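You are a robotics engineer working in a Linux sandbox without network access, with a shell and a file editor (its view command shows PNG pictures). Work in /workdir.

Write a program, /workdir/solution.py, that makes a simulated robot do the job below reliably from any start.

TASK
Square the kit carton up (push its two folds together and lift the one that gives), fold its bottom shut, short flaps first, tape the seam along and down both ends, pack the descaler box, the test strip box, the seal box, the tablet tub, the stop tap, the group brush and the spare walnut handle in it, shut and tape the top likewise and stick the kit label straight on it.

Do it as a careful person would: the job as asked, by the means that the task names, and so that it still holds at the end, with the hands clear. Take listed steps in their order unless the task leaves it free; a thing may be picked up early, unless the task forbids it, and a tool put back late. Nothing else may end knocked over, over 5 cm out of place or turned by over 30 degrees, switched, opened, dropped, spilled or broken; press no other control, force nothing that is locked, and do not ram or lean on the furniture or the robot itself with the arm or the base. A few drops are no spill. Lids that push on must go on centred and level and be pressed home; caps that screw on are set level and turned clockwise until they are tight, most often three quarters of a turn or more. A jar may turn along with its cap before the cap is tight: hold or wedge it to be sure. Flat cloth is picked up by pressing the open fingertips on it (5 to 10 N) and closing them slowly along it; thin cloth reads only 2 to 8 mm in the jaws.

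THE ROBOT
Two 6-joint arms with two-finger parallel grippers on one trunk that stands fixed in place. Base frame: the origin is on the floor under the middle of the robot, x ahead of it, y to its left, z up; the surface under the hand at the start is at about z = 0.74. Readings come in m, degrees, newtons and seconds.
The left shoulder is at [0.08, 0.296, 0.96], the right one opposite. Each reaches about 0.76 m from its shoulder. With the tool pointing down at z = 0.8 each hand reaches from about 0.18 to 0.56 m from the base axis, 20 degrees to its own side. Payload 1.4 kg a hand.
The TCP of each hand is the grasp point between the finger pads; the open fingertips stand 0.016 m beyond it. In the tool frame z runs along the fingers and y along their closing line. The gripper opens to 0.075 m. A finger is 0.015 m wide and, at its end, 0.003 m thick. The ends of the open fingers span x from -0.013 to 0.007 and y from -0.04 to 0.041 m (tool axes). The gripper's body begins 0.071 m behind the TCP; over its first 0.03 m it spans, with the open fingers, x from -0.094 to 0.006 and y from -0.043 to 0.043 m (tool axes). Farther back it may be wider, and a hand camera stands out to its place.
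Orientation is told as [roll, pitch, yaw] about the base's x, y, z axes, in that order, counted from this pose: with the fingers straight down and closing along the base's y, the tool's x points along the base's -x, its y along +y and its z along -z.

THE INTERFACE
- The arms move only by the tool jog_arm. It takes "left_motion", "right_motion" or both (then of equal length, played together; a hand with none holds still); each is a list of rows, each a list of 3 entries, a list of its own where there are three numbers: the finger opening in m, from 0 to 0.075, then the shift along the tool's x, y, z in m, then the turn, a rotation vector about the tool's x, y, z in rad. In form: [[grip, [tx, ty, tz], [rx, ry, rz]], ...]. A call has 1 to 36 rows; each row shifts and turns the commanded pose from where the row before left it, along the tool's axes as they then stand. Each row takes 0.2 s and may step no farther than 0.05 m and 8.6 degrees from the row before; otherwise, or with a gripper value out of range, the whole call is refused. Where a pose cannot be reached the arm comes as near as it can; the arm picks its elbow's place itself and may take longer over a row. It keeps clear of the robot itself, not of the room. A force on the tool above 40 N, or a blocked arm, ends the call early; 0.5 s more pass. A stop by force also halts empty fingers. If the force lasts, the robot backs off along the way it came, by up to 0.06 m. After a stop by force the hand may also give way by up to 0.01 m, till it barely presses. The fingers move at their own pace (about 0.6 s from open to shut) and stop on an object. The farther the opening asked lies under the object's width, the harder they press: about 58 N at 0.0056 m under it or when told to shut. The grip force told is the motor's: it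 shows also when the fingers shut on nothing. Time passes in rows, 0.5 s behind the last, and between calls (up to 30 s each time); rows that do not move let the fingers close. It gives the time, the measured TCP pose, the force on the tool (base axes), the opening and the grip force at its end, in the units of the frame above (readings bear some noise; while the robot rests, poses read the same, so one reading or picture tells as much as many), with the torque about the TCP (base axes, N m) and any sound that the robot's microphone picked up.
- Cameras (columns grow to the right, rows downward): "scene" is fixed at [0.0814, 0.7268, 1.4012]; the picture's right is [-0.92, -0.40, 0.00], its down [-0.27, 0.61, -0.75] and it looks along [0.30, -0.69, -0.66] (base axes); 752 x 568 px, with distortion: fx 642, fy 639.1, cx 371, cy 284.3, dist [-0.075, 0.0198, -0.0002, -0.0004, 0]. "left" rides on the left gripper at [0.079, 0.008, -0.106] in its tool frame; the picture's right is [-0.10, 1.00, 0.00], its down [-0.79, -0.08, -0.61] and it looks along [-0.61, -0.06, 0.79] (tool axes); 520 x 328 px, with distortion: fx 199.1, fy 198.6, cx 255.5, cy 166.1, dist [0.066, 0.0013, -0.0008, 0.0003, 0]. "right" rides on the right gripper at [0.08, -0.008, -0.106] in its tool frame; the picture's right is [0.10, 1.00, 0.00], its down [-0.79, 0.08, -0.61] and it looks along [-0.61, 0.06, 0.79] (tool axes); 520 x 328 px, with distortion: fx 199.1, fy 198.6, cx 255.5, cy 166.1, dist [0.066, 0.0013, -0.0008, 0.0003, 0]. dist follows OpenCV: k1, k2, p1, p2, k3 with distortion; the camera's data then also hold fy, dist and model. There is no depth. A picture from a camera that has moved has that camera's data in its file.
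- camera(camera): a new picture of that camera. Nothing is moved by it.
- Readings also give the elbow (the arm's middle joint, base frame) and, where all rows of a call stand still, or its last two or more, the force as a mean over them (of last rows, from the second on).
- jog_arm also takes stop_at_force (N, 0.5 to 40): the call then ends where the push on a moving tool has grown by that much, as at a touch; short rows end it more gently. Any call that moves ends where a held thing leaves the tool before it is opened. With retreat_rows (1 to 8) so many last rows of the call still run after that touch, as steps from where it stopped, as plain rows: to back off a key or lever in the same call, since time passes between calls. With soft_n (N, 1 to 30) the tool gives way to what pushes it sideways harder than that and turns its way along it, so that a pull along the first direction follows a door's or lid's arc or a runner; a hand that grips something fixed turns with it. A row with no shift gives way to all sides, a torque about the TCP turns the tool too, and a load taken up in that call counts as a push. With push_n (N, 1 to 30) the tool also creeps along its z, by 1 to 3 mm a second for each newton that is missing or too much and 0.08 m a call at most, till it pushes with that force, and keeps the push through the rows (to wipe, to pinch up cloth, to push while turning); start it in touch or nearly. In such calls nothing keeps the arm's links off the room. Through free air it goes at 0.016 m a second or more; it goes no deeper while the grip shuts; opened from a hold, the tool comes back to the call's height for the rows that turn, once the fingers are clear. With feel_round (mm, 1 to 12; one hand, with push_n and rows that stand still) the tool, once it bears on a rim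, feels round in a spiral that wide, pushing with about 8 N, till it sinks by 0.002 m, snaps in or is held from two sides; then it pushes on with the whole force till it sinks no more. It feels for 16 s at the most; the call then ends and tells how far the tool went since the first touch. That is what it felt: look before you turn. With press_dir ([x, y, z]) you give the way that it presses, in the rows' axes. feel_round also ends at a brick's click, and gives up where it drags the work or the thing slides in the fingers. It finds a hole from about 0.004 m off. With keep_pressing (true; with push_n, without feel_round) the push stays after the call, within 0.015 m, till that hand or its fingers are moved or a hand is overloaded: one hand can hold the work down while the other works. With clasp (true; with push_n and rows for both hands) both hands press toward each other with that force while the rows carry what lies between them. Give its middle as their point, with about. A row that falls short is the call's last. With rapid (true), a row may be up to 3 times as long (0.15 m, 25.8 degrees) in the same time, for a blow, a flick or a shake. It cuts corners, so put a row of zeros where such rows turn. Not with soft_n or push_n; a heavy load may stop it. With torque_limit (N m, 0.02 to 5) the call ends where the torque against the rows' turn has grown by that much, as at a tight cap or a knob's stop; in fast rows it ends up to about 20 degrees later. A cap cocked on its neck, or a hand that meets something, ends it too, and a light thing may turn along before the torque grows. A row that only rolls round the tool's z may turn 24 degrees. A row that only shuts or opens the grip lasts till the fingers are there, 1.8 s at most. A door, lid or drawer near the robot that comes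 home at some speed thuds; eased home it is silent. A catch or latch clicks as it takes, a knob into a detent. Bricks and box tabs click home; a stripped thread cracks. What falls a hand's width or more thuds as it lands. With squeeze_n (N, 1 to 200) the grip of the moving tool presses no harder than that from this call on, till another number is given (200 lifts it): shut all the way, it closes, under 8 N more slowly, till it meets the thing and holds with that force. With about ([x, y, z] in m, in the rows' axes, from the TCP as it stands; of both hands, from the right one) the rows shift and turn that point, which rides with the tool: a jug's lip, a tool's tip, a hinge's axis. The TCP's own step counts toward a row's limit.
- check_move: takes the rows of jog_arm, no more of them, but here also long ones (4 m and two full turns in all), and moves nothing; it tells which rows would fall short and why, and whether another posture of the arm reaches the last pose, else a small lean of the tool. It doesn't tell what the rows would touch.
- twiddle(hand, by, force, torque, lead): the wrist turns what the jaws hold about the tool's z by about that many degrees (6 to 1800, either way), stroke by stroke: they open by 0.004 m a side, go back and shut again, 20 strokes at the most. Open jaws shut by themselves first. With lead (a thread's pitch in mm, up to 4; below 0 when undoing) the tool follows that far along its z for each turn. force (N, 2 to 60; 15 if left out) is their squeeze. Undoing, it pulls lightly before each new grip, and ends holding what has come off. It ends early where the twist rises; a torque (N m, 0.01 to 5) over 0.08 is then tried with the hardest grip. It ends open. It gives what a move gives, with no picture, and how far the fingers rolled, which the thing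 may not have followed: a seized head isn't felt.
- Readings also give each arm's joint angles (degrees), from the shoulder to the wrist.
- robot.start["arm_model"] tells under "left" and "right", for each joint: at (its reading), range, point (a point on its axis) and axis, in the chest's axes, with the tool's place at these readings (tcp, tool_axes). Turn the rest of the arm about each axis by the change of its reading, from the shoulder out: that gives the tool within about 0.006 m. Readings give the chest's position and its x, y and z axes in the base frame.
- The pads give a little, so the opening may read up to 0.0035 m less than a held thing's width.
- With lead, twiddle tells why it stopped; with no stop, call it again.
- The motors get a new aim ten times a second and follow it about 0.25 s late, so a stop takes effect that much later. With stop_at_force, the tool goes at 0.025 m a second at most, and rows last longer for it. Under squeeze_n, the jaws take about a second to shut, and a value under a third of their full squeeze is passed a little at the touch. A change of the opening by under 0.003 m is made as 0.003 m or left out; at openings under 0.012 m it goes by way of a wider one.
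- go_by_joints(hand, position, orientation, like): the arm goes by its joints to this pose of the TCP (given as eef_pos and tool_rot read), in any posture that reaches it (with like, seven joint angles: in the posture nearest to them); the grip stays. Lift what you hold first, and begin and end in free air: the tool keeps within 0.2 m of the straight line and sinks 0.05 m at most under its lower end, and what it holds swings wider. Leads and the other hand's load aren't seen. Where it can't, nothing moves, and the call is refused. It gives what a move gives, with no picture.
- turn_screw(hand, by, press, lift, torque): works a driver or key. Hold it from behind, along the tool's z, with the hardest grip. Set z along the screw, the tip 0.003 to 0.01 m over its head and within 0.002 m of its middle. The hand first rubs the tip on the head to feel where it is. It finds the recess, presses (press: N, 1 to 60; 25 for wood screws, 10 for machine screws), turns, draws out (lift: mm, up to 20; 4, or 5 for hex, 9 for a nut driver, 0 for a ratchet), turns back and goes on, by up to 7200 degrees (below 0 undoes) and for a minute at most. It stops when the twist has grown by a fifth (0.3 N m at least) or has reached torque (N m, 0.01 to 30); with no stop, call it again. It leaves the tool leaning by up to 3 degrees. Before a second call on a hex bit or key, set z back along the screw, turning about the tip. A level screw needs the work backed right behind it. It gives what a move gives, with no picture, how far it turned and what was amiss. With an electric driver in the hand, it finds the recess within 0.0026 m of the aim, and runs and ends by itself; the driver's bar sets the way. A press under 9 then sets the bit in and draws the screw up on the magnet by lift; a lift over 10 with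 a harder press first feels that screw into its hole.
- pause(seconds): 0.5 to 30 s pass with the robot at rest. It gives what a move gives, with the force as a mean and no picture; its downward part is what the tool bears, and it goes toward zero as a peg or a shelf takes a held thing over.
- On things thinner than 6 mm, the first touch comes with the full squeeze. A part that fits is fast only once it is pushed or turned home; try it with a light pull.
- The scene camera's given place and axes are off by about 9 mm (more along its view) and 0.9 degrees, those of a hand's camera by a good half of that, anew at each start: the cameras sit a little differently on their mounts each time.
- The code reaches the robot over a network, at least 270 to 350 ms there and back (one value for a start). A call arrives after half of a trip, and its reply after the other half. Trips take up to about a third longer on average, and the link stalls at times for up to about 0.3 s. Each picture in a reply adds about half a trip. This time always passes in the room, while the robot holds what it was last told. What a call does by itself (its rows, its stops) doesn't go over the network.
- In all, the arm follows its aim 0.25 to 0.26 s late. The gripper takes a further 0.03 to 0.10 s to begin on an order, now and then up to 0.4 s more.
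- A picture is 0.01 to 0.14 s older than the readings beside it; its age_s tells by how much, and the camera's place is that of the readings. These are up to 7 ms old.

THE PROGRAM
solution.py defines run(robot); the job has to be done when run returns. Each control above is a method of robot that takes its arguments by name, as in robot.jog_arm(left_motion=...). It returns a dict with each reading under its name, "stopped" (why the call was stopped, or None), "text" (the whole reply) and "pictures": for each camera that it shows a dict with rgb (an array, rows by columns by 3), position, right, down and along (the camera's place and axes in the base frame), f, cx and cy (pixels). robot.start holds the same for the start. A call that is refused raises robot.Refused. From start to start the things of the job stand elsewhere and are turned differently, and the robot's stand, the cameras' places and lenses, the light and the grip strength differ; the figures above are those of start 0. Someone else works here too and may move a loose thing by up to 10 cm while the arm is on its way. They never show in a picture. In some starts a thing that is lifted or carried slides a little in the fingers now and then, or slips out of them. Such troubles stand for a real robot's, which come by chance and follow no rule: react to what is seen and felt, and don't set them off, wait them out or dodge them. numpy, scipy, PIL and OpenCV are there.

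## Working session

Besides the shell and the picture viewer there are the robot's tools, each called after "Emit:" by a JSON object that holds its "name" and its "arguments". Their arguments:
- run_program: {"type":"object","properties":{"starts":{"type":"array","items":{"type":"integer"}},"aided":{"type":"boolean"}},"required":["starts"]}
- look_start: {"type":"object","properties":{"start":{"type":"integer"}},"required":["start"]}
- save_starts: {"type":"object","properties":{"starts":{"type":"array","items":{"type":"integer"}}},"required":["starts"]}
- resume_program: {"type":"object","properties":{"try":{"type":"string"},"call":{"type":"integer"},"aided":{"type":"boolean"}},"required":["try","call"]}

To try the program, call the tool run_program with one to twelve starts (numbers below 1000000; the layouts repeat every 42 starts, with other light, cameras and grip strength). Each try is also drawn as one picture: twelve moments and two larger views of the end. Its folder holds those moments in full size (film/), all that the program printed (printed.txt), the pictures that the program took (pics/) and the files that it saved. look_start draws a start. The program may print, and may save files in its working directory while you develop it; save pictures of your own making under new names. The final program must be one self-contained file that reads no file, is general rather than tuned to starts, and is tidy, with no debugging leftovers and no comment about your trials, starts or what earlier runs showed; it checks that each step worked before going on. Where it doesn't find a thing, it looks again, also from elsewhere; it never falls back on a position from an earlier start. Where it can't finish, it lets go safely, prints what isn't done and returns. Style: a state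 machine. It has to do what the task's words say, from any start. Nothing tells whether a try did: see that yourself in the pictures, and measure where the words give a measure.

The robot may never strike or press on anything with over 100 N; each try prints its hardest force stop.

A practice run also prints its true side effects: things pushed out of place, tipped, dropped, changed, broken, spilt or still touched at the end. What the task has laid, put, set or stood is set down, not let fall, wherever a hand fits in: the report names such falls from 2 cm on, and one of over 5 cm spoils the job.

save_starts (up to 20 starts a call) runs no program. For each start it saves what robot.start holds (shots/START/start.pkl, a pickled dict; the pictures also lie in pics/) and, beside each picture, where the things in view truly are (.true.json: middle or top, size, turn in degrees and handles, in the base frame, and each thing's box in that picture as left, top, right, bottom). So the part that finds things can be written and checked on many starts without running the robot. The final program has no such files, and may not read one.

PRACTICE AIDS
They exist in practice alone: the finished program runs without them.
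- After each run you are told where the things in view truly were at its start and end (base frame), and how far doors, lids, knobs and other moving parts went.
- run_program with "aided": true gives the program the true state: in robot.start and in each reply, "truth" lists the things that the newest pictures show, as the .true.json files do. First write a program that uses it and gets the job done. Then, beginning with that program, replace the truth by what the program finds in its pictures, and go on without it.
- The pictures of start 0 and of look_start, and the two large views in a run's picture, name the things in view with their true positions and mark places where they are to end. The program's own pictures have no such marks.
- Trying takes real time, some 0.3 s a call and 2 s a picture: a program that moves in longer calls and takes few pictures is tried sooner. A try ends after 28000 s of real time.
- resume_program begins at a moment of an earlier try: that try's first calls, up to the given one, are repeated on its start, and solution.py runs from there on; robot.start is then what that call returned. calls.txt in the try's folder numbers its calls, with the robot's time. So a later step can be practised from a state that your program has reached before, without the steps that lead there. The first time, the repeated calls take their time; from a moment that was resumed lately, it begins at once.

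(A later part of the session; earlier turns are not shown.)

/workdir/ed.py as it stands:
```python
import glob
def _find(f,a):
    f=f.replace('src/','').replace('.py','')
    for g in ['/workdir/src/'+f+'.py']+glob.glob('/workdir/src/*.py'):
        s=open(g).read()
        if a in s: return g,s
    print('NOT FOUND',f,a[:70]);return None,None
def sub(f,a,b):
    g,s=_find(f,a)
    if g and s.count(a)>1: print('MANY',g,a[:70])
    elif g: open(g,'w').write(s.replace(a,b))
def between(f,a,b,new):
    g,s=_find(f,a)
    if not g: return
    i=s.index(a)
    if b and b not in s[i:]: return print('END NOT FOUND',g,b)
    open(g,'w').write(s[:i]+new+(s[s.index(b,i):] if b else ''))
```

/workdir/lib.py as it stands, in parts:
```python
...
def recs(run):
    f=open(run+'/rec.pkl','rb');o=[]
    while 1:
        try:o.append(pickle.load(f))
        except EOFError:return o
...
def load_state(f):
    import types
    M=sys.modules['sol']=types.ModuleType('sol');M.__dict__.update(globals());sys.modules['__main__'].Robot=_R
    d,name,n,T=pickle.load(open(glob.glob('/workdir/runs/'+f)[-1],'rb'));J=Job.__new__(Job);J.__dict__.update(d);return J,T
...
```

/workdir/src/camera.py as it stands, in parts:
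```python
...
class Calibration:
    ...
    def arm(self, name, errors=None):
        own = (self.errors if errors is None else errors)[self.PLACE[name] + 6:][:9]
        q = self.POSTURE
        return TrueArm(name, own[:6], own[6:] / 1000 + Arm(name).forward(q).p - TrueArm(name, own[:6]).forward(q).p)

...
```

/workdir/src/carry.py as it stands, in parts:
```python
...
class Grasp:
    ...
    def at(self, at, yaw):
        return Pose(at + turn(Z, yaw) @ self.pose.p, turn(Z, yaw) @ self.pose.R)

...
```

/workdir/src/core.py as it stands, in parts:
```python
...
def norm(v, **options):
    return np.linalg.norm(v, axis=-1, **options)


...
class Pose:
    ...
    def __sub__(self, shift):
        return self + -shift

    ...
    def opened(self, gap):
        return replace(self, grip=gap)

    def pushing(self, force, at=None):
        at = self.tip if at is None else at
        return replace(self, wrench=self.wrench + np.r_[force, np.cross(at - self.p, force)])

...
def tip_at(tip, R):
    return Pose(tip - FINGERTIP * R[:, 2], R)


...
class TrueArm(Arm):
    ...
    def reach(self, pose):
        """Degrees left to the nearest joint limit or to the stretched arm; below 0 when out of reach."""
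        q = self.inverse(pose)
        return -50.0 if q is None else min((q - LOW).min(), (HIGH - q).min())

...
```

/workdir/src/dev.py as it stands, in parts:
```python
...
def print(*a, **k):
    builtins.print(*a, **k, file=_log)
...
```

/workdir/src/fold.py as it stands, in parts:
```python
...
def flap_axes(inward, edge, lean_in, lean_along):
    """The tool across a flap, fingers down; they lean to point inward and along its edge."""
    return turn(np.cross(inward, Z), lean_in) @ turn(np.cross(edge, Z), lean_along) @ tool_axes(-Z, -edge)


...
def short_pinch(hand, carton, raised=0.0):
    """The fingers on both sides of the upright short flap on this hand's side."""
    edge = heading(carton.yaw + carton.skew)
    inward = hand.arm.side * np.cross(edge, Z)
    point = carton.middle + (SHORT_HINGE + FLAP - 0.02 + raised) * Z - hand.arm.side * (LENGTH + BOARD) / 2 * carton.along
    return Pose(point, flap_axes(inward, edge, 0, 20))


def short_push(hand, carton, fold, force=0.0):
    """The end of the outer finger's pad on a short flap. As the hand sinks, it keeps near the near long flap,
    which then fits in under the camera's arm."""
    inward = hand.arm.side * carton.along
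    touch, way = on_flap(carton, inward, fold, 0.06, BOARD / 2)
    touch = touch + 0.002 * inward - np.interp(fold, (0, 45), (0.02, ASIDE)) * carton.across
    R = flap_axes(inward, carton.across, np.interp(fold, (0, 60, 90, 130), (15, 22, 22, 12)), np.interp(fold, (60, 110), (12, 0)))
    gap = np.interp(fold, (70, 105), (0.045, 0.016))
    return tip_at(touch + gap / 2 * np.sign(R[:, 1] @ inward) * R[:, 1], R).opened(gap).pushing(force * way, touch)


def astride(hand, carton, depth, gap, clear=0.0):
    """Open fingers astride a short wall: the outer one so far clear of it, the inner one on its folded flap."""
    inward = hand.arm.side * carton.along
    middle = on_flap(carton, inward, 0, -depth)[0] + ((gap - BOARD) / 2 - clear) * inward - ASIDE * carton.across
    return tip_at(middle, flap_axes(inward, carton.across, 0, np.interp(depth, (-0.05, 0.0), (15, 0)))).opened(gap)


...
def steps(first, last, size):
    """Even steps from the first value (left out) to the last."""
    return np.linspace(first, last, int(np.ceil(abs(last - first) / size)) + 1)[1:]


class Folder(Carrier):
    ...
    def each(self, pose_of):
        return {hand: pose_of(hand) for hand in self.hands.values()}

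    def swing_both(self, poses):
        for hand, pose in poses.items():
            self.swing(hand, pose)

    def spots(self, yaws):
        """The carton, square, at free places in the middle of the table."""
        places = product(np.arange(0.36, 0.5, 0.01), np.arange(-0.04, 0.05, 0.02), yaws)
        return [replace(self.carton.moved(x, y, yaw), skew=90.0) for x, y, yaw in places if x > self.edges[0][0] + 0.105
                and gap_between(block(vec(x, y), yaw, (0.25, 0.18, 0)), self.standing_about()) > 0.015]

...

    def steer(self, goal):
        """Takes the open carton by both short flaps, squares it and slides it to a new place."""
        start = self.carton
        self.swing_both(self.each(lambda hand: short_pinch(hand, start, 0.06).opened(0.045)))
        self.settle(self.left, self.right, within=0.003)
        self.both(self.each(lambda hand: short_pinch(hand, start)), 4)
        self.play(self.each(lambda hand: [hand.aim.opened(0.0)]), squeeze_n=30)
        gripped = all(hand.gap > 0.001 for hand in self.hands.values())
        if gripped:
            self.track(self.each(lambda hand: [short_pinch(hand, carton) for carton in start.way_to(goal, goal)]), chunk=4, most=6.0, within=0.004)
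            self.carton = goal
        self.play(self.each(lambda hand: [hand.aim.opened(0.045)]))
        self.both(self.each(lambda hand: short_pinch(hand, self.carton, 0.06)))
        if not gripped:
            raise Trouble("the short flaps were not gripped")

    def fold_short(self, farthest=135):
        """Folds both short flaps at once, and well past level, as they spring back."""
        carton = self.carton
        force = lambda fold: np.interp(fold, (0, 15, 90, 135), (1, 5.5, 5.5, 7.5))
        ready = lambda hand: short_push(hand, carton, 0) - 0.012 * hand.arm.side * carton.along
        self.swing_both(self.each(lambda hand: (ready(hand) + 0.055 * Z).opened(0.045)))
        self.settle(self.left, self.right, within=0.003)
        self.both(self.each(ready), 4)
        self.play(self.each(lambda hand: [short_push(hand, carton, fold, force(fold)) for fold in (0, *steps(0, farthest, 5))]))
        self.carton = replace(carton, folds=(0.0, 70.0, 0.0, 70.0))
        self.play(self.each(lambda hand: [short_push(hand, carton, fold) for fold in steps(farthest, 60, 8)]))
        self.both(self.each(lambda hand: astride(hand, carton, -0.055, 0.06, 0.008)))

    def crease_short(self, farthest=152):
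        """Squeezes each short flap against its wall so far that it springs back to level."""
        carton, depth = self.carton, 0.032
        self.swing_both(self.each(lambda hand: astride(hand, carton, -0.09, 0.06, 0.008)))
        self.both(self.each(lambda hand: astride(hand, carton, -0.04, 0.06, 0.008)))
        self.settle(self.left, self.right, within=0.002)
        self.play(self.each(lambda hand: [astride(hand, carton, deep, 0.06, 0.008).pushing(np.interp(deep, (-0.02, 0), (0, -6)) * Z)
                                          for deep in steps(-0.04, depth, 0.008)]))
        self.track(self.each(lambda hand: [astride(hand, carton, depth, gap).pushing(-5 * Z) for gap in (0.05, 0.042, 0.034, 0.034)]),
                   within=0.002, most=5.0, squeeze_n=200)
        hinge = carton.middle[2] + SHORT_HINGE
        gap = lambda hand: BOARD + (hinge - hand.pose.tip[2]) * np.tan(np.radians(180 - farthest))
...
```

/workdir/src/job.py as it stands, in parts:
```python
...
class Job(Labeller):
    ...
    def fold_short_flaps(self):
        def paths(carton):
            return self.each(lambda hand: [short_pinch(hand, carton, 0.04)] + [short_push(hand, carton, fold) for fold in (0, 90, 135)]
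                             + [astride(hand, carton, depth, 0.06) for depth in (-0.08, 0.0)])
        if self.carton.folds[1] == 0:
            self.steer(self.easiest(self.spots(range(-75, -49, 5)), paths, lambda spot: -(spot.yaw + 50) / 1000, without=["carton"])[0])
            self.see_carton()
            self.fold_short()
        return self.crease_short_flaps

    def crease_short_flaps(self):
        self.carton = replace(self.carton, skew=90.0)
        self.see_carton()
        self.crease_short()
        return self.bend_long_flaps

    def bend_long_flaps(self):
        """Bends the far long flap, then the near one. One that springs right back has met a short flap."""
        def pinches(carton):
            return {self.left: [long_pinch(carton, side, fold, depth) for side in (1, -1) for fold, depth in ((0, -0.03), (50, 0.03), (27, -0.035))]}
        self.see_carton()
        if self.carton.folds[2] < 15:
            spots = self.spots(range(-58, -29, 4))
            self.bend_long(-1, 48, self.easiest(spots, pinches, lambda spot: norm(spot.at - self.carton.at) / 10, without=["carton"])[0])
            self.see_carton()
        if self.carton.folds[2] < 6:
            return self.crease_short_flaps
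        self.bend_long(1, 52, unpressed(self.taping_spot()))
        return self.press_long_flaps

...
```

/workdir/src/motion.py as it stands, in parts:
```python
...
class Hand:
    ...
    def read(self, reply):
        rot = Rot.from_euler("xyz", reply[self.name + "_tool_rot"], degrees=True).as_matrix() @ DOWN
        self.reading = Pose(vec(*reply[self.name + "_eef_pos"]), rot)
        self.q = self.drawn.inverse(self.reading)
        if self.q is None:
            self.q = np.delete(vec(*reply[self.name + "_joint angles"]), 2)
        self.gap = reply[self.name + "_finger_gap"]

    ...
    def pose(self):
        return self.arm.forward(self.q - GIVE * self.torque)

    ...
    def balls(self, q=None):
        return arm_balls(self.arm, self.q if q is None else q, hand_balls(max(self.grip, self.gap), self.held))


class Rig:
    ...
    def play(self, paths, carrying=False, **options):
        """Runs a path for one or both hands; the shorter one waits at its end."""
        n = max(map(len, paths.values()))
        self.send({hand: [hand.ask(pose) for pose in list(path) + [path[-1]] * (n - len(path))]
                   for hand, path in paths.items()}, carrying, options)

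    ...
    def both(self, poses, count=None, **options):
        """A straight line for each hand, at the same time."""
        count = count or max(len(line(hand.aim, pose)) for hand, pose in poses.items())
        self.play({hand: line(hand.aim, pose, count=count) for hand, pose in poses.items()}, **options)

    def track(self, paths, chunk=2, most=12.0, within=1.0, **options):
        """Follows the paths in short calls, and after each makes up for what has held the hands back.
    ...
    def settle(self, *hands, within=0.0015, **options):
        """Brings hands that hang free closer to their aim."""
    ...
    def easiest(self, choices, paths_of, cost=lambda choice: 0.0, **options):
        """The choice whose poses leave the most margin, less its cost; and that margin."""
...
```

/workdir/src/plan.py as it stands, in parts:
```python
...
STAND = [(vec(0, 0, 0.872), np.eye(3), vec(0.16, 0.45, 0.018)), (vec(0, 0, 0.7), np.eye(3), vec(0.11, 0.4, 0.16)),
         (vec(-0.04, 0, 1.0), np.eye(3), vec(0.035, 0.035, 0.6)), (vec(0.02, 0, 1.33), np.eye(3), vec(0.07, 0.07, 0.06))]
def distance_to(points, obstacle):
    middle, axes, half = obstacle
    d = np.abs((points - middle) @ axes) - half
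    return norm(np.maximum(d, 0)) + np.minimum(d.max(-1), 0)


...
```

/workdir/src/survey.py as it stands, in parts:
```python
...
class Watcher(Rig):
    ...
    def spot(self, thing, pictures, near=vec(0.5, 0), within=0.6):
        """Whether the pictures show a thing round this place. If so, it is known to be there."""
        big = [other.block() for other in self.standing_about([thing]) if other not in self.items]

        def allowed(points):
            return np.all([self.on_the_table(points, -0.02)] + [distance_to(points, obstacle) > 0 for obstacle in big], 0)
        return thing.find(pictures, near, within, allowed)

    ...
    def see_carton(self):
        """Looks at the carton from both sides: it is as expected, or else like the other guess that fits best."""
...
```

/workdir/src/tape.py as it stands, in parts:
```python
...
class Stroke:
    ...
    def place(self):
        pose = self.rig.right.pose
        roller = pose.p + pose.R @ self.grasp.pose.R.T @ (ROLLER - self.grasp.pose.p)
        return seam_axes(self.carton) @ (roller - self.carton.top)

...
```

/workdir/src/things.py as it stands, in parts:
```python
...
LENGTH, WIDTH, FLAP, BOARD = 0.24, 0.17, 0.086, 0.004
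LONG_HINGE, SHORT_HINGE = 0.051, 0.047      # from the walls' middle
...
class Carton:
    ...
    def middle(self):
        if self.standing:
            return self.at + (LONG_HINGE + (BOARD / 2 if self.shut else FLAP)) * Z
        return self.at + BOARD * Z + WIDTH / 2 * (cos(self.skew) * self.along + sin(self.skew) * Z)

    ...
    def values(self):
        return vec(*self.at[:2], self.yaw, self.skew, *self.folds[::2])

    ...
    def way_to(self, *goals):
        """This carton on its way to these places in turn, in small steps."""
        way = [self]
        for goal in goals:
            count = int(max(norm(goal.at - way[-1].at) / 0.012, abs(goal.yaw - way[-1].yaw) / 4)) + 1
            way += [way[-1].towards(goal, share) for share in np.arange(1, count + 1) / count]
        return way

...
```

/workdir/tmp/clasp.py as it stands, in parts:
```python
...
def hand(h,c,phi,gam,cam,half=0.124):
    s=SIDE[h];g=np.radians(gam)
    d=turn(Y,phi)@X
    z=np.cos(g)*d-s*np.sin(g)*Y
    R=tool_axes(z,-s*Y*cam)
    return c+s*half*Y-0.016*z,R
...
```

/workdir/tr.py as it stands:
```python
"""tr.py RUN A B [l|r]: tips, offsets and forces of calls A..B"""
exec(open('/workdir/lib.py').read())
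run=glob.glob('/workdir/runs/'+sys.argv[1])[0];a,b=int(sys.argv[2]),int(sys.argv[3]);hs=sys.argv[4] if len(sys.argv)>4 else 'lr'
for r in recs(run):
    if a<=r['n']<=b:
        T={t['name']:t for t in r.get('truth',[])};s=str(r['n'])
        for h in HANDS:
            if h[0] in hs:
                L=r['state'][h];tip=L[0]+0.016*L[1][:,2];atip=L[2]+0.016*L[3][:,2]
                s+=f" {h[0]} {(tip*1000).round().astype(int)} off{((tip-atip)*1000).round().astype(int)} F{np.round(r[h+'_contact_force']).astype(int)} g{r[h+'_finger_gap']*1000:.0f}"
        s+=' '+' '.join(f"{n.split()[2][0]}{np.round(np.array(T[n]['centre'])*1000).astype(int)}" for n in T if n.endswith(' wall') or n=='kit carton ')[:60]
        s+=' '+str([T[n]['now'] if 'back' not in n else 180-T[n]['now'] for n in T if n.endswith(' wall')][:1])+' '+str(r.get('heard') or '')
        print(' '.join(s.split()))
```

```bash
cd /workdir; python3 tr.py 088_start48 440 458 | cut -c1-150; sed -n '445,456p' runs/088_start48/calls.txt | cut -c1-260; grep -n 'Trouble' runs/088_start48/log.txt; python3 - <<'E'
exec(open('/workdir/lib.py').read())
for r in recs('/workdir/runs/088_start48'):
    if 446<=r['n']<=453: print(r['n'],r['stopped'],r['right_joint angles'],r['left_joint angles'],r['right_elbow'],r['left_elbow'],r['right_wrist_torque'])
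E
```

```text
440 l [439 -21 932] off[-1 2 2] F[ 1 -1 17] g60 r [ 582 -94 1130] off[-7 8 5] F[5 0 4] g22 b[485 49 876] l[335 40 876] r[543 -88 876] [89.1] rip
441 l [439 -21 932] off[-1 2 2] F[ 1 -1 16] g60 r [ 589 -96 1128] off[-11 11 4] F[-4 0 5] g22 b[485 49 876] l[335 40 876] r[543 -88 876] [89.1]
442 l [439 -21 932] off[-1 2 2] F[ 0 -1 16] g60 r [ 588 -94 1128] off[-12 11 2] F[ 2 0 10] g22 b[485 49 876] l[335 40 876] r[543 -88 876] [89.1]
443 l [439 -21 932] off[-1 2 2] F[ 1 0 17] g60 r [ 579 -89 1132] off[-11 8 4] F[ 4 0 10] g22 b[485 49 876] l[335 40 876] r[543 -88 876] [89.1]
444 l [423 -8 970] off[ 1 2 -2] F[ 5 -4 2] g60 r [ 579 -89 1132] off[-11 9 4] F[ 3 0 10] g22 b[485 49 876] l[335 40 876] r[543 -88 876] [89.1]
445 l [450 41 938] off[-1 -1 8] F[ 0 -1 18] g29 r [ 579 -89 1132] off[-12 9 4] F[2 1 8] g22 b[485 49 876] l[335 40 876] [89.1]
446 l [450 40 938] off[-1 -1 8] F[-2 0 18] g30 r [ 547 -66 1140] off[-9 8 -1] F[6 0 6] g22 b[485 49 876] l[335 40 876] r[543 -88 876] [89.1]
447 l [450 40 938] off[-1 -1 8] F[-1 0 18] g30 r [ 512 -47 1142] off[-9 8 0] F[ 2 -1 5] g22 b[485 49 876] l[335 40 876] r[543 -88 876] [89.1] rip
448 l [450 40 938] off[-1 -1 8] F[ 0 1 17] g30 r [ 479 -27 1143] off[-9 8 1] F[ 0 -1 2] g22 b[485 49 876] l[335 40 876] r[543 -88 876] [89.1] rip
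449 l [450 40 938] off[-1 -1 8] F[-1 0 16] g30 r [ 448 -10 1142] off[-8 7 1] F[ 3 -1 6] g22 b[485 49 876] l[335 40 876] r[543 -88 876] [89.1] rip
450 l [450 40 938] off[-1 -1 8] F[-1 -1 16] g30 r [ 414 9 1139] off[-8 6 3] F[4 0 6] g22 b[485 49 876] l[335 40 876] r[543 -88 876] [89.1] rip
451 l [448 35 946] off[-2 -6 16] F[1 0 1] g30 r [ 383 27 1136] off[-8 5 4] F[ 0 -1 0] g22 b[485 49 876] l[335 40 876] [89.1] rip
452 l [ 452 24 1028] off[ 3 -11 82] F[-1 0 -1] g50 r [ 381 28 1133] off[0 0 0] F[ 0 -1 1] g22 b[483 51 876] l[333 40 876] r[542 -86 876] [89.1]
453 l [ 449 54 1078] off[-2 1 77] F[-4 0 -1] g50 r [ 381 28 1133] off[0 0 0] F[-1 -1 0] g22 b[483 51 876] l[333 40 876] r[542 -86 876] [89.1]
454 l [ 449 53 1078] off[-2 1 77] F[-2 -1 -1] g50 r [ 364 3 1161] off[-1 1 -4] F[ 0 0 -5] g22 b[483 51 876] l[333 40 876] r[542 -86 876] [89.1]
455 l [268 400 956] off[ -2 -20 -18] F[2 2 0] g50 r [ 364 3 1161] off[-1 1 -4] F[ 0 0 -4] g22 l[333 40 876] b[483 51 876] r[542 -86 876] [89.1]
456 l [269 421 971] off[-1 1 -3] F[-1 0 -2] g50 r [ 364 3 1162] off[-1 1 -4] F[ 0 0 -5] g22 l[333 40 876] b[483 51 876] r[542 -86 876] [89.1]
457 l [269 421 971] off[-1 1 -3] F[ 0 -1 -1] g50 r [ 364 3 1162] off[-1 1 -4] F[ 0 0 -5] g22 l[333 40 876] b[483 51 876] r[542 -86 876] [89.1]
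458 l [270 421 972] off[ 0 1 -2] F[0 0 0] g50 r [ 410 -583 793] off[-4 -3 0] F[-1 0 -3] g22 l[333 40 876] b[483 51 876] [89.1] snap
445 797.2 s jog_arm
446 798.8 s jog_arm
447 800.5 s jog_arm
448 802.1 s jog_arm
449 803.7 s jog_arm
450 805.3 s jog_arm
451 807.7 s jog_arm
452 809.1 s jog_arm
453 811.1 s jog_arm
454 813.1 s jog_arm
455 816.2 s jog_arm
456 817.3 s go_by_joints
92:Trouble in tape_seam: the move was stopped: stopped in row 4 (right hand): the arm was blocked; the commanded pose is now the measured one
446 None [10.2, 19.0, 0.0, 83.8, 2.7, 39.7, -5.4] [15.7, 42.4, 0.0, 64.9, 69.8, 56.8, 73.3] [0.1639, -0.281, 1.2099] [0.251, 0.246, 1.155] [0.07, 0.28, -0.02]
447 None [14.5, 11.1, 0.0, 93.9, -0.5, 44.5, -9.8] [15.7, 42.4, 0.0, 64.9, 69.8, 56.8, 73.3] [0.1291, -0.282, 1.2191] [0.251, 0.246, 1.155] [-0.01, 0.11, -0.01]
448 None [19.3, 4.7, 0.0, 102.2, -3.6, 49.8, -14.0] [15.7, 42.4, 0.0, 64.9, 69.8, 56.8, 73.3] [0.099, -0.286, 1.2231] [0.251, 0.246, 1.155] [-0.03, -0.05, -0.08]
449 None [24.7, -0.9, 0.0, 109.0, -5.4, 56.0, -18.9] [15.7, 42.4, 0.0, 64.9, 69.8, 56.8, 73.3] [0.0741, -0.2929, 1.2242] [0.251, 0.246, 1.155] [-0.23, -0.06, 0.06]
450 None [31.3, -6.2, 0.0, 115.7, -8.2, 63.2, -23.2] [15.7, 42.4, 0.0, 64.9, 69.8, 56.8, 73.3] [0.053, -0.3039, 1.2219] [0.251, 0.246, 1.155] [-0.29, -0.14, 0.07]
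451 stopped in row 4 (right hand): the arm was blocked; the commanded pose is now the measured one [38.0, -10.0, 0.0, 121.1, -11.0, 70.2, -27.5] [15.7, 42.2, 0.0, 64.6, 70.2, 54.3, 73.6] [0.0401, -0.3159, 1.22] [0.25, 0.2459, 1.1552] [0.06, -0.06, 0.02]
452 None [38.1, -10.0, 0.0, 121.1, -10.9, 70.2, -27.5] [14.0, 36.9, 0.0, 62.0, 70.2, 40.5, 75.1] [0.0401, -0.3159, 1.22] [0.233, 0.257, 1.171] [-0.11, 0.06, -0.03]
453 None [38.1, -10.0, 0.0, 121.1, -10.9, 70.2, -27.5] [10.4, 38.2, 0.0, 48.2, 86.1, 39.6, 69.7] [0.0401, -0.3159, 1.22] [0.2401, 0.2669, 1.1681] [-0.05, 0.0, 0.0]
```

```bash
cd /workdir; sed -n '60,100p' lib.py; cat src/carry.py
```

```text
    for t,col in zip(J.items+[J.label,J.gun,J.leaflet],[(0,130,0),(255,120,0),(220,220,0),(0,80,255),(255,0,0),(0,0,0),(130,50,30),(180,180,180),(60,120,200),(220,220,220)]):
        if t.at is not None: cv2.fillPoly(im,[hull(t.block())],col)
    return im
def load_see(f):
    d=pickle.load(open(f,'rb'));P=[]
    for q in d['pics']:
        p=Picture.__new__(Picture);p.__dict__.update(q);P.append(p)
    d['pics']=P
    if 'got' in d: d['got']=Carton(**d['got']);d['expected']=[Carton(**e) for e in d['expected']]
    return d
def overlay(p,parts,col=(255,0,0),im=None,z=2):
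    if im is None:
        im=cv2.resize(p.rgb,None,fx=z,fy=z,interpolation=cv2.INTER_CUBIC);h=cv2.resize(p.hidden,None,fx=z,fy=z,interpolation=cv2.INTER_NEAREST);im[h>0]//=2
    for part in parts: cv2.polylines(im,[cv2.convexHull(np.int32(((p.project(part)[0]+.5)*z-.5)*16))],True,col,1,cv2.LINE_AA,4)
    return im
def cerr(c,T):
    W=np.array([p[0] for p in c.panels()[::3]]);E=[]
    for n in ('kit carton','kit carton left wall','kit carton right wall','kit carton back wall'):
        if n in T: d=W-T[n]['centre'];E.append(d[norm(d).argmin()]*1000)
    return np.array(E)
def load_state(f):
    import types
    M=sys.modules['sol']=types.ModuleType('sol');M.__dict__.update(globals());sys.modules['__main__'].Robot=_R
    d,name,n,T=pickle.load(open(glob.glob('/workdir/runs/'+f)[-1],'rb'));J=Job.__new__(Job);J.__dict__.update(d);return J,T
Picture.trust=1.0
# ---------------------------------------------------------------- carrying things

LEANS = (0, -15, 15, -28, 28, -36, 36, -43, 42, -47, -51)
TILTS = (0, -10, 10, -18, 18, -28, 28, -36, 36, -43, 43)


def hovering(pose, share=1.0):
    return pose.ahead(-0.04 * share) + 0.035 * share * Z


@dataclass(frozen=True, eq=False)
class Grasp:
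    """The tool's pose in a thing's axes, the thing's width there, the opening to come with, how far
    the shutting jaws turn the thing, and whether the fingers come down far enough beside it."""
    pose: Pose
    width: float
    gap: float
    twist: float = 0.0
    deep: bool = True

    def at(self, at, yaw):
        return Pose(at + turn(Z, yaw) @ self.pose.p, turn(Z, yaw) @ self.pose.R)

    def seat(self, thing):
        """A thing's place and turn once the jaws have shut on it."""
        return thing.at + (turn(Z, thing.yaw) - turn(Z, thing.yaw + self.twist)) @ self.pose.p, thing.yaw + self.twist

    def filled(self, gap):
        return 0.45 * self.width < gap < max(self.width + 0.012, 0.041)


def grasp_of(thing, spin, lean=0.0, tilt=0.0, twist=0, slide=0.0):
    """Unspun, the camera is toward the thing's x. A lean points the fingers toward the camera's side, and a slide
    shifts them that way. A tilt points them sideways; the lower finger then slides over the table as the jaws shut."""
    R = turn(Z, spin) @ turn(X, tilt) @ turn(Y, -lean) @ tool_axes(-Z, X)
    width = thing.size[0] if spin % 180 == 90 else thing.width
    twist = twist * np.interp(width, (0.013, 0.03, 0.05, 0.06), (40, 30, 12, 0))
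    corner = max(-0.007 * R[2, 0], 0.013 * R[2, 0])
    tip = max(corner + width / 2 * abs(sin(tilt)) if tilt else max(corner + 0.003, thing.hold[1]), 0.034 - R[2] @ vec(0.085, 0, -0.128))
    height = tip - FINGERTIP * R[2, 2]
    aside = (min(thing.size[2], width) / 2 - height) * np.tan(np.radians(tilt))
    gap = min((width + 0.02 * abs(sin(twist)) / cos(lean) ** 2) / cos(twist) + 0.022, OPEN)
    pose = Pose(vec(thing.hold[0], 0, height) + turn(Z, spin) @ vec(slide, aside, 0), R)
    return Grasp(pose, width, gap, twist, tip - corner < thing.hold[1] + 0.2 * width)


def square_grasps(thing, leans):
    spins = range(0, 360, 30 if len(thing.yaws) == 1 else 180)
    return (grasp for lean in leans for spin in spins if (grasp := grasp_of(thing, spin, lean)).deep)


def all_grasps(thing, tilts):
    """The plainest first. Short things can also be taken by their ends, and leaning fingers stay short of the middle."""
    round_, rated = len(thing.yaws) == 1, []
    for spin in range(0, 360, 30 if round_ else 90 if thing.size[0] < 0.062 else 180):
        crosswise = spin % 180 == 90 and not round_
        most = max(thing.size[int(crosswise)] / 2 - thing.hold[0] * cos(spin) - 0.018, 0.008)
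        rated += [(abs(lean) + 1.5 * abs(tilt) + 30 * abs(twist) + 700 * slide + 35 * crosswise, (spin, lean, tilt, twist, slide))
                  for lean, tilt, twist, slide in product(LEANS, tilts, (0,) if round_ else (0, -1, 1), (0, most / 2, most))
                  if abs(tilt) <= thing.tilt and (lean < -25 or not slide)]
    return (grasp for _, way in sorted(rated) if (grasp := grasp_of(thing, *way)).deep)


def outline(thing, at, yaw):
    """Points all over the patch of table that a thing covers."""
    xs, ys = (np.linspace(-size / 2, size / 2, int(size / 0.015) + 2) for size in thing.size[:2])
    return at + (grid(xs, ys, -TABLE).reshape(-1, 3) + thing.offset) @ turn(Z, yaw).T


def balls_of(thing, grasp):
    """Balls that cover a held thing, in the tool's axes."""
    balls = thing.balls
    if balls is None:
        radius = max(thing.size[2] / 2, 0.016)
        xs, ys = (np.linspace(-1, 1, int(size / 0.04) + 1) * max(size / 2 - 0.6 * radius, 0) * (size > 0.04) for size in thing.size[:2])
        balls = np.array([[x, y, thing.size[2] / 2, radius] for x in xs for y in ys])
    return np.c_[(balls[:, :3] - grasp.pose.p) @ grasp.pose.R, balls[:, 3]]


class Carrier(Watcher):
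    """The robot as it picks things up and sets them down."""

    def grasp_ease(self, hand, thing, grasp, at, yaw):
        pose = grasp.at(at, yaw)
        return self.ease({hand: [pose, hovering(pose)]}, [thing], grasp.gap, floor=0.0, touch=0.008)

    def usable(self, hand, thing, grasps, least):
        """The first of these grasps that leave a hand this margin. An arm that is nearly stretched is unsteady."""
        def fits(grasp):
            q = hand.arm.inverse(grasp.at(*grasp.seat(thing)))
            return q is not None and (q[2] - 30) / 3000 > least and self.grasp_ease(hand, thing, grasp, *grasp.seat(thing)) > least
        return list(islice(filter(fits, grasps), 14))

    def free_places(self, thing, xs, ys, yaws, keep_out):
        """Places on the table where a thing would lie clear of all others."""
        others = [other.block() for other in self.standing_about([thing])]
        for yaw in yaws:
            middles = grid(xs, ys).reshape(-1, 3)
            points = middles[:, None] + outline(thing, np.zeros(3), yaw)
            gap = np.min([distance_to(points, obstacle) - 0.022 for obstacle in others]
                         + [distance_to(points, obstacle) for obstacle in keep_out + STAND], (0, 2))
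            yield from ((at, yaw) for at in middles[(gap > 0) & self.on_the_table(points, 0.012).all(-1)])

    def take_up(self, hand, thing, grasp):
        """Picks a thing up; returns False if it turns out to lie elsewhere or the grip fails."""
        at, yaw = thing.at, thing.yaw
        above = lambda share=1.0: hovering(grasp.at(*grasp.seat(thing)), share).opened(grasp.gap)
        self.make_way(hand)
        self.swing(hand, above())
        self.pause(0.5)
        if not thing.confirm([self.picture(camera) for camera in ((hand, None) if thing is self.gun else (hand,))]):
            self.look_for(hand, thing)
            thing.yaw = yaw + wrap(thing.yaw - yaw, thing.yaws.stop) * (len(thing.yaws) > 1)
            if norm(thing.at - at) > 0.012 or abs(thing.yaw - yaw) > 12:
                return False
            self.swing(hand, above())
        pose = above(0.0).opened(None)
        for share in (0.6, 0.3) if hand.q[2] < 80 else (0.6,):
            self.move(hand, above(share))
            self.settle(hand)
        self.move(hand, pose, step=0.012)
        if norm(hand.pose.p - pose.p) < 0.008 + 0.012 * abs(pose.R[2, 1]):
            self.set_grip(hand, 0.0, squeeze_n=thing.squeeze)
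        if grasp.filled(hand.gap):
            hand.load = thing.weight, (vec(*(thing.offset + np.zeros(3))[:2], thing.size[2] / 2) - grasp.pose.p) @ grasp.pose.R
            self.move(hand, pose, pose + 0.012 * Z, step=0.004)
        if not grasp.filled(hand.gap):
            self.move(hand, pose, step=0.006)
            self.let_go(hand, grasp.gap)
            self.move(hand, hovering(pose))
            self.look_for(hand, thing)
            thing.misses += norm(thing.at - at) < 0.02
            return False
        hand.holds, hand.held, hand.taken_from = (thing, grasp), balls_of(thing, grasp), grasp.seat(thing)
        thing.at = None
        self.move(hand, hovering(pose, 0.6), step=0.012, carrying=True)
        return True

    def let_go(self, hand, gap):
        """Opens the fingers, no lower than the thing has let the hand come."""
        hand.holds, hand.held, hand.load = None, NO_BALLS, (0.0, np.zeros(3))
        rest = hand.aim.slack() + max(0.0, (hand.pose.p - hand.aim.p)[2] - 0.004) * Z
        self.play({hand: [rest, rest.opened(gap)]})

    def set_down(self, hand, at, yaw):
        thing, grasp = hand.holds
        pose = grasp.at(at, yaw)
        self.swing(hand, hovering(pose, 0.6), carrying=True)
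        self.settle(hand, within=0.003, carrying=True)
        self.move(hand, pose + 0.01 * Z, step=0.012, carrying=True)
        self.move(hand, pose, step=0.004)
        thing.at, thing.yaw = at, yaw
        self.let_go(hand, min(grasp.width + 0.016, OPEN))
        self.move(hand, hovering(pose), step=0.02)

    def note_loss(self, hand):
        """What has slipped out of a hand lies about under it, unless it has fallen into the open carton."""
        (thing, grasp), pose = hand.holds, hand.pose
        hand.holds, hand.held, hand.load = None, NO_BALLS, (0.0, np.zeros(3))
        R = pose.R @ grasp.pose.R.T
        at = on_table(pose.p - R @ grasp.pose.p)
        if not (self.carton.shut and thing in self.items and distance_to(at, self.carton.block()) < -0.01):
            thing.at, thing.yaw = at, bearing(R[:, 0])
            self.astray.append((hand, thing))

    def carry(self, hand, thing, places, ways, suits=lambda at, yaw: True):
        """Takes a thing, by one of the grasps that ways() gives, to the first of these places that the hand
        gets it to and that suits. Returns False if there is none."""
        for _ in range(5):
            grasps = ways()
            grasps = grasps[thing.misses % max(len(grasps), 1):]
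            needs = [min(0.008, self.grasp_ease(hand, thing, grasp, *grasp.seat(thing)) - 0.001) for grasp in grasps]
            plans = ((grasp, at, yaw) for at, yaw in places for grasp, need in zip(grasps, needs)
                     if self.grasp_ease(hand, thing, grasp, at, yaw) > need)
            plan = next((plan for plan in plans if suits(*plan[1:])), None)
            if plan is None:
                return False
            if self.take_up(hand, thing, plan[0]):
                self.set_down(hand, *plan[1:])
                thing.misses = 0
                return True
        raise Trouble(f"the {thing.name} could not be picked up")

    def at_hand(self, thing, at, yaw, leans):
        """Whether the left hand can take a thing from this place with one of these leans."""
        return any(self.grasp_ease(self.left, thing, grasp, at, yaw) > 0.012 for grasp in square_grasps(thing, leans))

    def move_one(self, things, keep_out, leans):
        """Takes one of these items to a place on the left, outside of these zones, where it is at hand with these
        leans, or failing that with any. The right hand passes on what the left one cannot take."""
        xs, ys, yaws = np.arange(0.2, 0.72, 0.015), np.arange(-0.1, 0.58, 0.015), range(-180, 180, 30)
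        shoulder, things = self.left.arm.base, sorted(things, key=lambda thing: -thing.at[1])
        tiers = (((0,), 0.007, leans), ((0,), 0.003, leans), ((0,), 0.003, LEANS), (TILTS, 0.007, LEANS), (TILTS, 0.003, LEANS), (TILTS, 0.0, LEANS))
        for (tilts, least, handy), thing in product(tiers, things):
            ways = lambda hand: self.usable(hand, thing, all_grasps(thing, tilts), least)
            hand = next(filter(ways, self.hands.values()), None)
            if hand is None:
                continue
            places = list(self.free_places(thing, xs, ys, yaws, keep_out if hand is self.left else [self.carton.block()]))
            if hand is self.left:
                places.sort(key=lambda place: max(norm((place[0] - shoulder)[:2]), 0.42) - 0.5 * place[0][1] + 0.3 * place[0][0])
            else:
                places = sorted((place for place in places if place[0][1] > thing.at[1] + 0.04),
                                key=lambda place: norm(place[0] - vec(0.4, 0.1, TABLE)))[:600]
            if self.carry(hand, thing, places, lambda: ways(hand), lambda at, yaw: self.at_hand(thing, at, yaw, handy)):
                return
        raise Trouble("no way to move the " + things[0].name)

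    def put_aside(self, keep_out):
        """Takes away the items that lie in these zones or out of the left hand's reach."""
        for _ in range(3 * len(self.items)):
            amiss = [thing for thing in self.standing_about() if thing in self.items and
                     (min(distance_to(outline(thing, thing.at, thing.yaw), zone).min() for zone in keep_out) < -0.006
                      or not (norm((thing.at - self.left.arm.base)[:2]) < 0.5 or self.at_hand(thing, thing.at, thing.yaw, LEANS)))]
            if not amiss:
                return
            self.move_one(amiss, keep_out, LEANS[:4])
        raise Trouble("the table could not be cleared")
```

```bash
cd /workdir; python3 - <<'E'
from ed import *
sub('fold',"np.interp(fold, (0, 60, 90, 130), (15, 22, 22, 12))","np.interp(fold, (0, 60, 90, 130), (0, 22, 22, 12))")
sub('fold','''def astride(hand, carton, depth, gap, clear=0.0):''','''def short_ready(hand, carton, raised=0.0):
    return short_push(hand, carton, 0) - 0.014 * hand.arm.side * carton.along + raised * Z


def astride(hand, carton, depth, gap, clear=0.0):''')
sub('job','''[short_pinch(hand, carton, 0.04)] + [short_push(hand, carton, fold) for fold in (0, 90, 135)]
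                             + [astride(hand, carton, depth, 0.06) for depth in (-0.08, 0.0)])''','''[short_pinch(hand, carton, 0.04), short_ready(hand, carton, 0.05)]
                             + [short_push(hand, carton, fold) for fold in (0, 30, 90, 135)]
                             + [astride(hand, carton, depth, 0.06) for depth in (-0.08, 0.0)])''')
E
cat > tmp/fs2.py <<'E'
exec(open('/workdir/lib.py').read())
for s in (14,2,46,10,8):
  for f in sorted(glob.glob(f'/workdir/runs/088_start{s}/state_*_fold_short_flaps.pkl')):
    J,T=load_state(f[len('/workdir/runs/'):])
    def paths(carton):
        return J.each(lambda hand: [short_pinch(hand, carton, 0.04), short_ready(hand, carton, 0.05)]
                         + [short_push(hand, carton, fold) for fold in (0, 30, 90, 135)]
                         + [astride(hand, carton, depth, 0.06) for depth in (-0.08, 0.0)])
    c,e=J.easiest(J.spots(range(-75, -49, 5)), paths, lambda spot: -(spot.yaw + 50) / 1000, without=["carton"])
    print(s,f[-28:-20],J.edges[0][0].round(2),c.at[:2],c.yaw,round(e,3),{h.name[0]:[int(h.arm.reach(p)) for p in P] for h,P in paths(c).items()},[int(J.right.arm.reach(short_push(J.right,c,k))) for k in range(0,70,10)])
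E
python3 tmp/fs2.py
```

```text
14 ate_344_ 0.23 [0.36 0.04] -55 0.002 {'l': [8, 1, 12, 24, 43, 46, 6, 24], 'r': [18, 0, 16, 20, 25, 25, 19, 15]} [16, 17, 18, 20, 23, 26, 28]
14 ate_770_ 0.23 [0.41 0.04] -50 0.032 {'l': [26, 19, 30, 40, 42, 45, 24, 40], 'r': [31, 15, 28, 31, 30, 30, 33, 24]} [28, 29, 30, 31, 33, 34, 36]
2 ate_320_ 0.23 [0.36 0.02] -50 -0.004 {'l': [4, -1, 10, 22, 29, 32, 3, 23], 'r': [16, -1, 14, 17, 19, 22, 17, 14]} [14, 15, 15, 17, 19, 21, 22]
2 ate_746_ 0.23 [0.4  0.04] -50 0.033 {'l': [26, 19, 30, 34, 36, 39, 24, 39], 'r': [30, 15, 27, 30, 29, 29, 32, 23]} [27, 28, 29, 30, 32, 34, 35]
46 ate_327_ 0.28 [ 0.39 -0.04] -55 -0.01 {'l': [3, -3, 7, 21, 36, 39, 1, 20], 'r': [13, -3, 12, 13, 14, 18, 15, 12]} [12, 12, 12, 13, 15, 16, 17]
46 ate_749_ 0.28 [ 0.39 -0.04] -50 0.032 {'l': [20, 15, 25, 28, 30, 33, 18, 33], 'r': [32, 18, 30, 30, 28, 32, 33, 28]} [30, 30, 30, 30, 31, 31, 32]
10 ate_324_ 0.18 [0.36 0.02] -50 -0.006 {'l': [3, -2, 8, 21, 34, 37, 2, 21], 'r': [15, -2, 14, 17, 19, 21, 17, 13]} [14, 14, 15, 17, 19, 20, 22]
10 ate_738_ 0.18 [0.4  0.04] -50 0.033 {'l': [25, 18, 28, 40, 42, 44, 23, 39], 'r': [30, 14, 27, 30, 29, 29, 32, 23]} [27, 27, 28, 30, 32, 33, 35]
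8 ate_331_ 0.13 [0.36 0.02] -55 -0.004 {'l': [5, -1, 10, 22, 43, 44, 4, 21], 'r': [15, -1, 13, 17, 20, 21, 16, 13]} [13, 14, 15, 17, 19, 21, 23]
8 ate_752_ 0.13 [0.39 0.04] -50 0.032 {'l': [24, 17, 28, 41, 43, 46, 22, 39], 'r': [29, 14, 26, 29, 28, 28, 31, 22]} [26, 27, 28, 29, 31, 32, 34]
```

```bash
cd /workdir; python3 - <<'E'
from ed import *
between('fold','def short_ready','def astride','''def short_ready(hand, carton, raised=0.0):
    """The fingers on both sides of a short flap or above it, not yet touching it."""
    inward = hand.arm.side * carton.along
    tip = short_push(hand, carton, 0).tip - 0.014 * inward + raised * Z
    return tip_at(tip, flap_axes(inward, carton.across, 0, 12 + 160 * raised)).opened(0.045)


''')
between('fold','    def steer','    def bend_long','''    def steer(self, goal):
        """Takes the open carton by its short flaps and slides it to a new place.
        Returns whether both were gripped, which squares it."""
        start = self.carton
        self.swing_both(self.each(lambda hand: short_pinch(hand, start, 0.06).opened(0.045)))
        self.settle(self.left, self.right, within=0.003)
        self.both(self.each(lambda hand: short_pinch(hand, start)), 4)
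        self.play(self.each(lambda hand: [hand.aim.opened(0.0)]), squeeze_n=30)
        gripped = [hand.gap > 0.001 for hand in self.hands.values()]
        if any(gripped):
            self.track(self.each(lambda hand: [short_pinch(hand, carton) for carton in start.way_to(goal, goal)]), chunk=4, most=6.0, within=0.004)
            self.carton = goal
        self.play(self.each(lambda hand: [hand.aim.opened(0.045)]))
        self.both(self.each(lambda hand: short_pinch(hand, self.carton, 0.06)))
        return all(gripped)

    def fold_short(self, farthest=135):
        """Folds both short flaps at once, and well past level, as they spring back."""
        carton = self.carton
        force = lambda fold: np.interp(fold, (0, 15, 90, 135), (1, 5.5, 5.5, 7.5))
        self.swing_both(self.each(lambda hand: short_ready(hand, carton, 0.05)))
        self.settle(self.left, self.right, within=0.003)
        self.both(self.each(lambda hand: short_ready(hand, carton)), 4)
        self.play(self.each(lambda hand: [short_push(hand, carton, fold, force(fold)) for fold in (0, *steps(0, farthest, 5))]))
        self.carton = replace(carton, folds=(0.0, 70.0, 0.0, 70.0))
        self.play(self.each(lambda hand: [short_push(hand, carton, fold) for fold in steps(farthest, 60, 8)]))
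        self.both(self.each(lambda hand: astride(hand, carton, -0.055, 0.06, 0.008)))

    def crease_short(self, farthest=152):
        """Squeezes each short flap against its wall so far that it springs back to level.
        Returns False if a hand is held up by a flap that still stands."""
        carton, depth = self.carton, 0.032
        hinge = carton.middle[2] + SHORT_HINGE
        self.swing_both(self.each(lambda hand: astride(hand, carton, -0.09, 0.06, 0.008)))
        self.both(self.each(lambda hand: astride(hand, carton, -0.04, 0.06, 0.008)))
        self.settle(self.left, self.right, within=0.002)
        self.play(self.each(lambda hand: [astride(hand, carton, deep, 0.06, 0.008).pushing(np.interp(deep, (-0.02, 0), (0, -6)) * Z)
                                          for deep in steps(-0.04, depth, 0.008)]))
        down = all(hand.pose.tip[2] < hinge - 0.012 for hand in self.hands.values())
        if down:
            self.track(self.each(lambda hand: [astride(hand, carton, depth, gap).pushing(-5 * Z) for gap in (0.05, 0.042, 0.034, 0.034)]),
                       within=0.002, most=5.0, squeeze_n=200)
            gap = lambda hand: BOARD + (hinge - hand.pose.tip[2]) * np.tan(np.radians(180 - farthest))
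            self.play(self.each(lambda hand: [astride(hand, carton, depth, gap(hand)).pushing(-5 * Z)] * 2))
        self.play(self.each(lambda hand: [astride(hand, carton, depth, gap, 0.004) for gap in (0.036, 0.05) if down]
                            + [astride(hand, carton, deep, 0.06, 0.008) for deep in steps(depth, -0.09, 0.02)]))
        self.carton = replace(carton, folds=(carton.folds[0], 90.0 * down, carton.folds[2], 90.0 * down))
        return down

''')
between('job','''        if self.carton.folds[1] == 0:
            self.steer''','    def bend_long_flaps','''        if self.carton.folds[1] == 0:
            squared = self.steer(self.easiest(self.spots(range(-75, -49, 5)), paths, lambda spot: -(spot.yaw + 50) / 1000, without=["carton"])[0])
            self.see_carton()
            if not squared and self.visits["fold_short_flaps"] < 3:
                return self.fold_short_flaps
            self.fold_short()
        return self.crease_short_flaps

    def crease_short_flaps(self):
        self.carton = replace(self.carton, skew=90.0)
        self.see_carton()
        return self.bend_long_flaps if self.crease_short() else self.fold_short_flaps

''')
E
python3 tmp/fs2.py
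cat > tmp/fs3.py <<'E'
exec(open('/workdir/lib.py').read())
import re as _re
for s in (46,48,15,1,2,3,5,8,10,11,14,17):
    run=f'/workdir/runs/088_start{s}';R={r['n']:r for r in recs(run)};log=open(run+'/log.txt').read()
    off=lambda n,h:((R[n]['state'][h][0]-R[n]['state'][h][2])*1000).round().astype(int)
    o=[]
    for c in _re.finditer(r'^(\d+) \d+s crease_short',log,_re.M):
        k=int(c.group(1))
        n=next(n for n in range(k-14,k) if abs(R[n]['right_finger_gap']-.06)<.002 and R[n]['state']['right'][2][2]<R[k]['state']['right'][2][2]-.11)
        o.append((int(off(n,'left')[2]),int(off(n,'right')[2])))
    print(s,o)
E
python3 tmp/fs3.py
```

```text
14 ate_344_ 0.23 [0.41 0.04] -70 0.026 {'l': [16, 10, 15, 27, 46, 41, 12, 21], 'r': [16, 14, 13, 21, 29, 26, 16, 13]} [13, 15, 18, 21, 25, 29, 33]
14 ate_770_ 0.23 [0.45 0.04] -50 0.033 {'l': [26, 20, 28, 42, 46, 49, 23, 37], 'r': [13, 24, 19, 24, 20, 20, 28, 14]} [19, 20, 22, 24, 26, 27, 28]
2 ate_320_ 0.23 [0.4  0.04] -70 0.027 {'l': [16, 10, 16, 27, 45, 41, 12, 21], 'r': [15, 13, 12, 20, 28, 25, 15, 12]} [12, 14, 17, 20, 24, 28, 32]
2 ate_746_ 0.23 [0.44 0.04] -50 0.033 {'l': [27, 21, 29, 38, 40, 43, 24, 38], 'r': [16, 24, 19, 23, 20, 19, 27, 14]} [19, 20, 21, 23, 25, 27, 28]
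46 ate_327_ 0.28 [0.39 0.04] -65 0.02 {'l': [14, 8, 15, 27, 48, 44, 11, 23], 'r': [11, 10, 8, 16, 22, 20, 12, 8]} [8, 10, 13, 16, 19, 23, 26]
46 ate_749_ 0.28 [0.42 0.04] -50 0.033 {'l': [27, 21, 30, 41, 43, 46, 25, 40], 'r': [22, 23, 19, 23, 20, 19, 26, 14]} [19, 20, 21, 23, 24, 26, 27]
10 ate_324_ 0.18 [0.41 0.04] -70 0.023 {'l': [14, 9, 14, 25, 44, 39, 11, 19], 'r': [13, 11, 10, 19, 26, 23, 14, 10]} [10, 12, 15, 19, 23, 26, 30]
10 ate_738_ 0.18 [0.44 0.04] -50 0.033 {'l': [25, 19, 27, 40, 45, 48, 22, 36], 'r': [15, 23, 19, 23, 19, 19, 27, 13]} [19, 19, 21, 23, 25, 26, 28]
8 ate_331_ 0.13 [0.4  0.04] -70 0.022 {'l': [14, 8, 14, 25, 44, 39, 11, 19], 'r': [13, 11, 10, 18, 25, 23, 13, 9]} [10, 12, 14, 18, 22, 25, 29]
8 ate_752_ 0.13 [0.43 0.04] -50 0.033 {'l': [25, 19, 27, 40, 47, 50, 22, 36], 'r': [19, 23, 18, 22, 19, 18, 26, 13]} [18, 19, 20, 22, 24, 25, 27]
46 [(-7, -7), (-1, -6)]
48 [(-5, -3), (-6, -7)]
15 [(-5, 0), (-3, -10)]
1 [(-6, -3), (-3, -9)]
2 [(-6, -1), (-6, -10)]
3 [(-5, -9), (-6, -7)]
5 [(-6, -4), (-3, -9)]
8 [(-4, -3), (-5, -10)]
10 [(-5, -8), (-7, -7)]
11 [(0, -9), (-5, -10)]
14 [(-7, -10), (37, 29)]
17 [(-6, -5), (-6, -10)]
```

```bash
cd /workdir; cat > tmp/bl.py <<'E'
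exec(open('/workdir/lib.py').read())
for s in (46,48,15,1,2,3,5,8,10,11,17):
  run=f'/workdir/runs/088_start{s}';R={r['n']:r for r in recs(run)}
  S=sorted((int(f.split('state_')[1].split('_')[0]),f) for f in glob.glob(run+'/state_*.pkl'))
  for (a,f),(b,_) in zip(S,S[1:]):
    if 'tape_seam' not in f: continue
    J,T=load_state(f[len('/workdir/runs/'):]);best=[]
    for n in range(a+8,b-3):
        for h in J.hands.values(): h.read(R[n]);h.grip=h.gap
        (m,r),(m2,r2)=J.right.balls(),J.left.balls()
        D=norm(m[0][:,None]-m2[0][None])-r[:,None]-r2[None];i,j=np.unravel_index(D.argmin(),D.shape)
        D2=D[:28].min();i2,j2=np.unravel_index(D[:28].argmin(),D[:28].shape)
        best.append((round(D.min()*1000),n,int(i),int(j),round(D2*1000),int(i2),int(j2),round(min(distance_to(m[0],o).__sub__(r).min() for o in STAND)*1000)))
    print(s,a,J.carton.at[:2].round(3),round(J.carton.yaw),min(best),min(best,key=lambda x:x[4])[1:2]+min(best,key=lambda x:x[4])[4:],min(x[-1] for x in best))
    if s==48 and a<500:
        for h in J.hands.values(): h.read(R[451]);h.grip=h.gap
        (m,r),(m2,r2)=J.right.balls(),J.left.balls()
        D=norm(m[0][:,None]-m2[0][None])-r[:,None]-r2[None];print('451',D.min(),np.unravel_index(D.argmin(),D.shape),D[:28].min())
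E
python3 tmp/bl.py
```

```text
46 443 [ 0.443 -0.015] -31 (-2, 482, 36, 25, 92, 10, 4, 70) (478, 38, 10, 25, 105) 33
46 878 [ 0.46  -0.018] -33 (1, 914, 37, 25, 70, 15, 25, 106) (911, 39, 10, 25, 106) 17
48 416 [ 0.436 -0.02 ] -32 (53, 440, 33, 19, 92, 12, 9, 101) (443, 86, 12, 9, 102) 88
451 0.005171728227548758 (np.int64(32), np.int64(25)) 0.0361190336954101
48 523 [ 0.448 -0.01 ] -38 (-3, 584, 28, 1, 33, 14, 1, 27) (574, 27, 15, 3, 40) 27
48 937 [0.451 0.003] -33 (0, 973, 37, 25, 69, 15, 25, 111) (970, 37, 10, 25, 111) 14
15 439 [ 0.442 -0.024] -33 (0, 474, 37, 25, 68, 15, 25, 89) (471, 36, 10, 25, 107) 26
15 847 [ 0.45  -0.021] -32 (2, 882, 37, 25, 70, 15, 25, 108) (879, 36, 10, 25, 108) 8
1 447 [ 0.441 -0.021] -32 (2, 484, 38, 25, 49, 15, 25, 102) (483, 39, 10, 25, 103) 35
1 887 [ 0.46  -0.016] -32 (-1, 921, 38, 25, 46, 15, 25, 105) (919, 37, 10, 25, 105) 17
2 441 [ 0.446 -0.022] -32 (0, 479, 37, 25, 66, 15, 25, 94) (477, 37, 10, 25, 102) 42
2 864 [ 0.459 -0.019] -33 (0, 901, 36, 25, 95, 15, 25, 105) (897, 38, 10, 25, 105) 20
3 480 [0.43  0.005] -32 (0, 515, 38, 25, 50, 15, 25, 91) (513, 37, 10, 25, 110) 17
3 581 [ 0.449 -0.007] -31 (1, 617, 37, 25, 70, 15, 25, 93) (614, 39, 10, 25, 110) 30
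3 1007 [0.449 0.001] -32 (4, 1043, 37, 25, 71, 15, 25, 110) (1040, 39, 10, 25, 110) 10
5 453 [ 0.441 -0.023] -33 (2, 490, 38, 25, 48, 15, 25, 106) (489, 37, 10, 25, 106) 27
5 837 [0.45 0.  ] -33 (-1, 873, 38, 25, 50, 15, 25, 107) (871, 36, 10, 25, 107) 11
8 449 [ 0.438 -0.027] -34 (-2, 491, 36, 25, 88, 10, 4, 67) (487, 37, 10, 25, 104) 29
8 866 [ 0.453 -0.019] -33 (-1, 904, 37, 25, 67, 15, 25, 105) (901, 38, 10, 25, 105) 17
10 441 [ 0.436 -0.025] -33 (0, 478, 37, 25, 68, 15, 25, 83) (475, 36, 10, 25, 102) 29
10 853 [ 0.451 -0.001] -34 (-1, 890, 38, 25, 50, 15, 25, 104) (888, 37, 10, 25, 104) 15
11 437 [ 0.438 -0.02 ] -33 (-2, 472, 38, 25, 47, 15, 25, 101) (470, 36, 10, 25, 103) 34
11 859 [0.463 0.   ] -30 (0, 894, 38, 25, 50, 15, 25, 104) (892, 37, 10, 25, 104) 19
17 453 [ 0.434 -0.02 ] -33 (-3, 489, 37, 25, 67, 15, 25, 82) (486, 34, 10, 25, 103) 28
17 917 [ 0.464 -0.02 ] -32 (-2, 952, 38, 25, 51, 15, 25, 104) (950, 36, 10, 25, 105) 16
```

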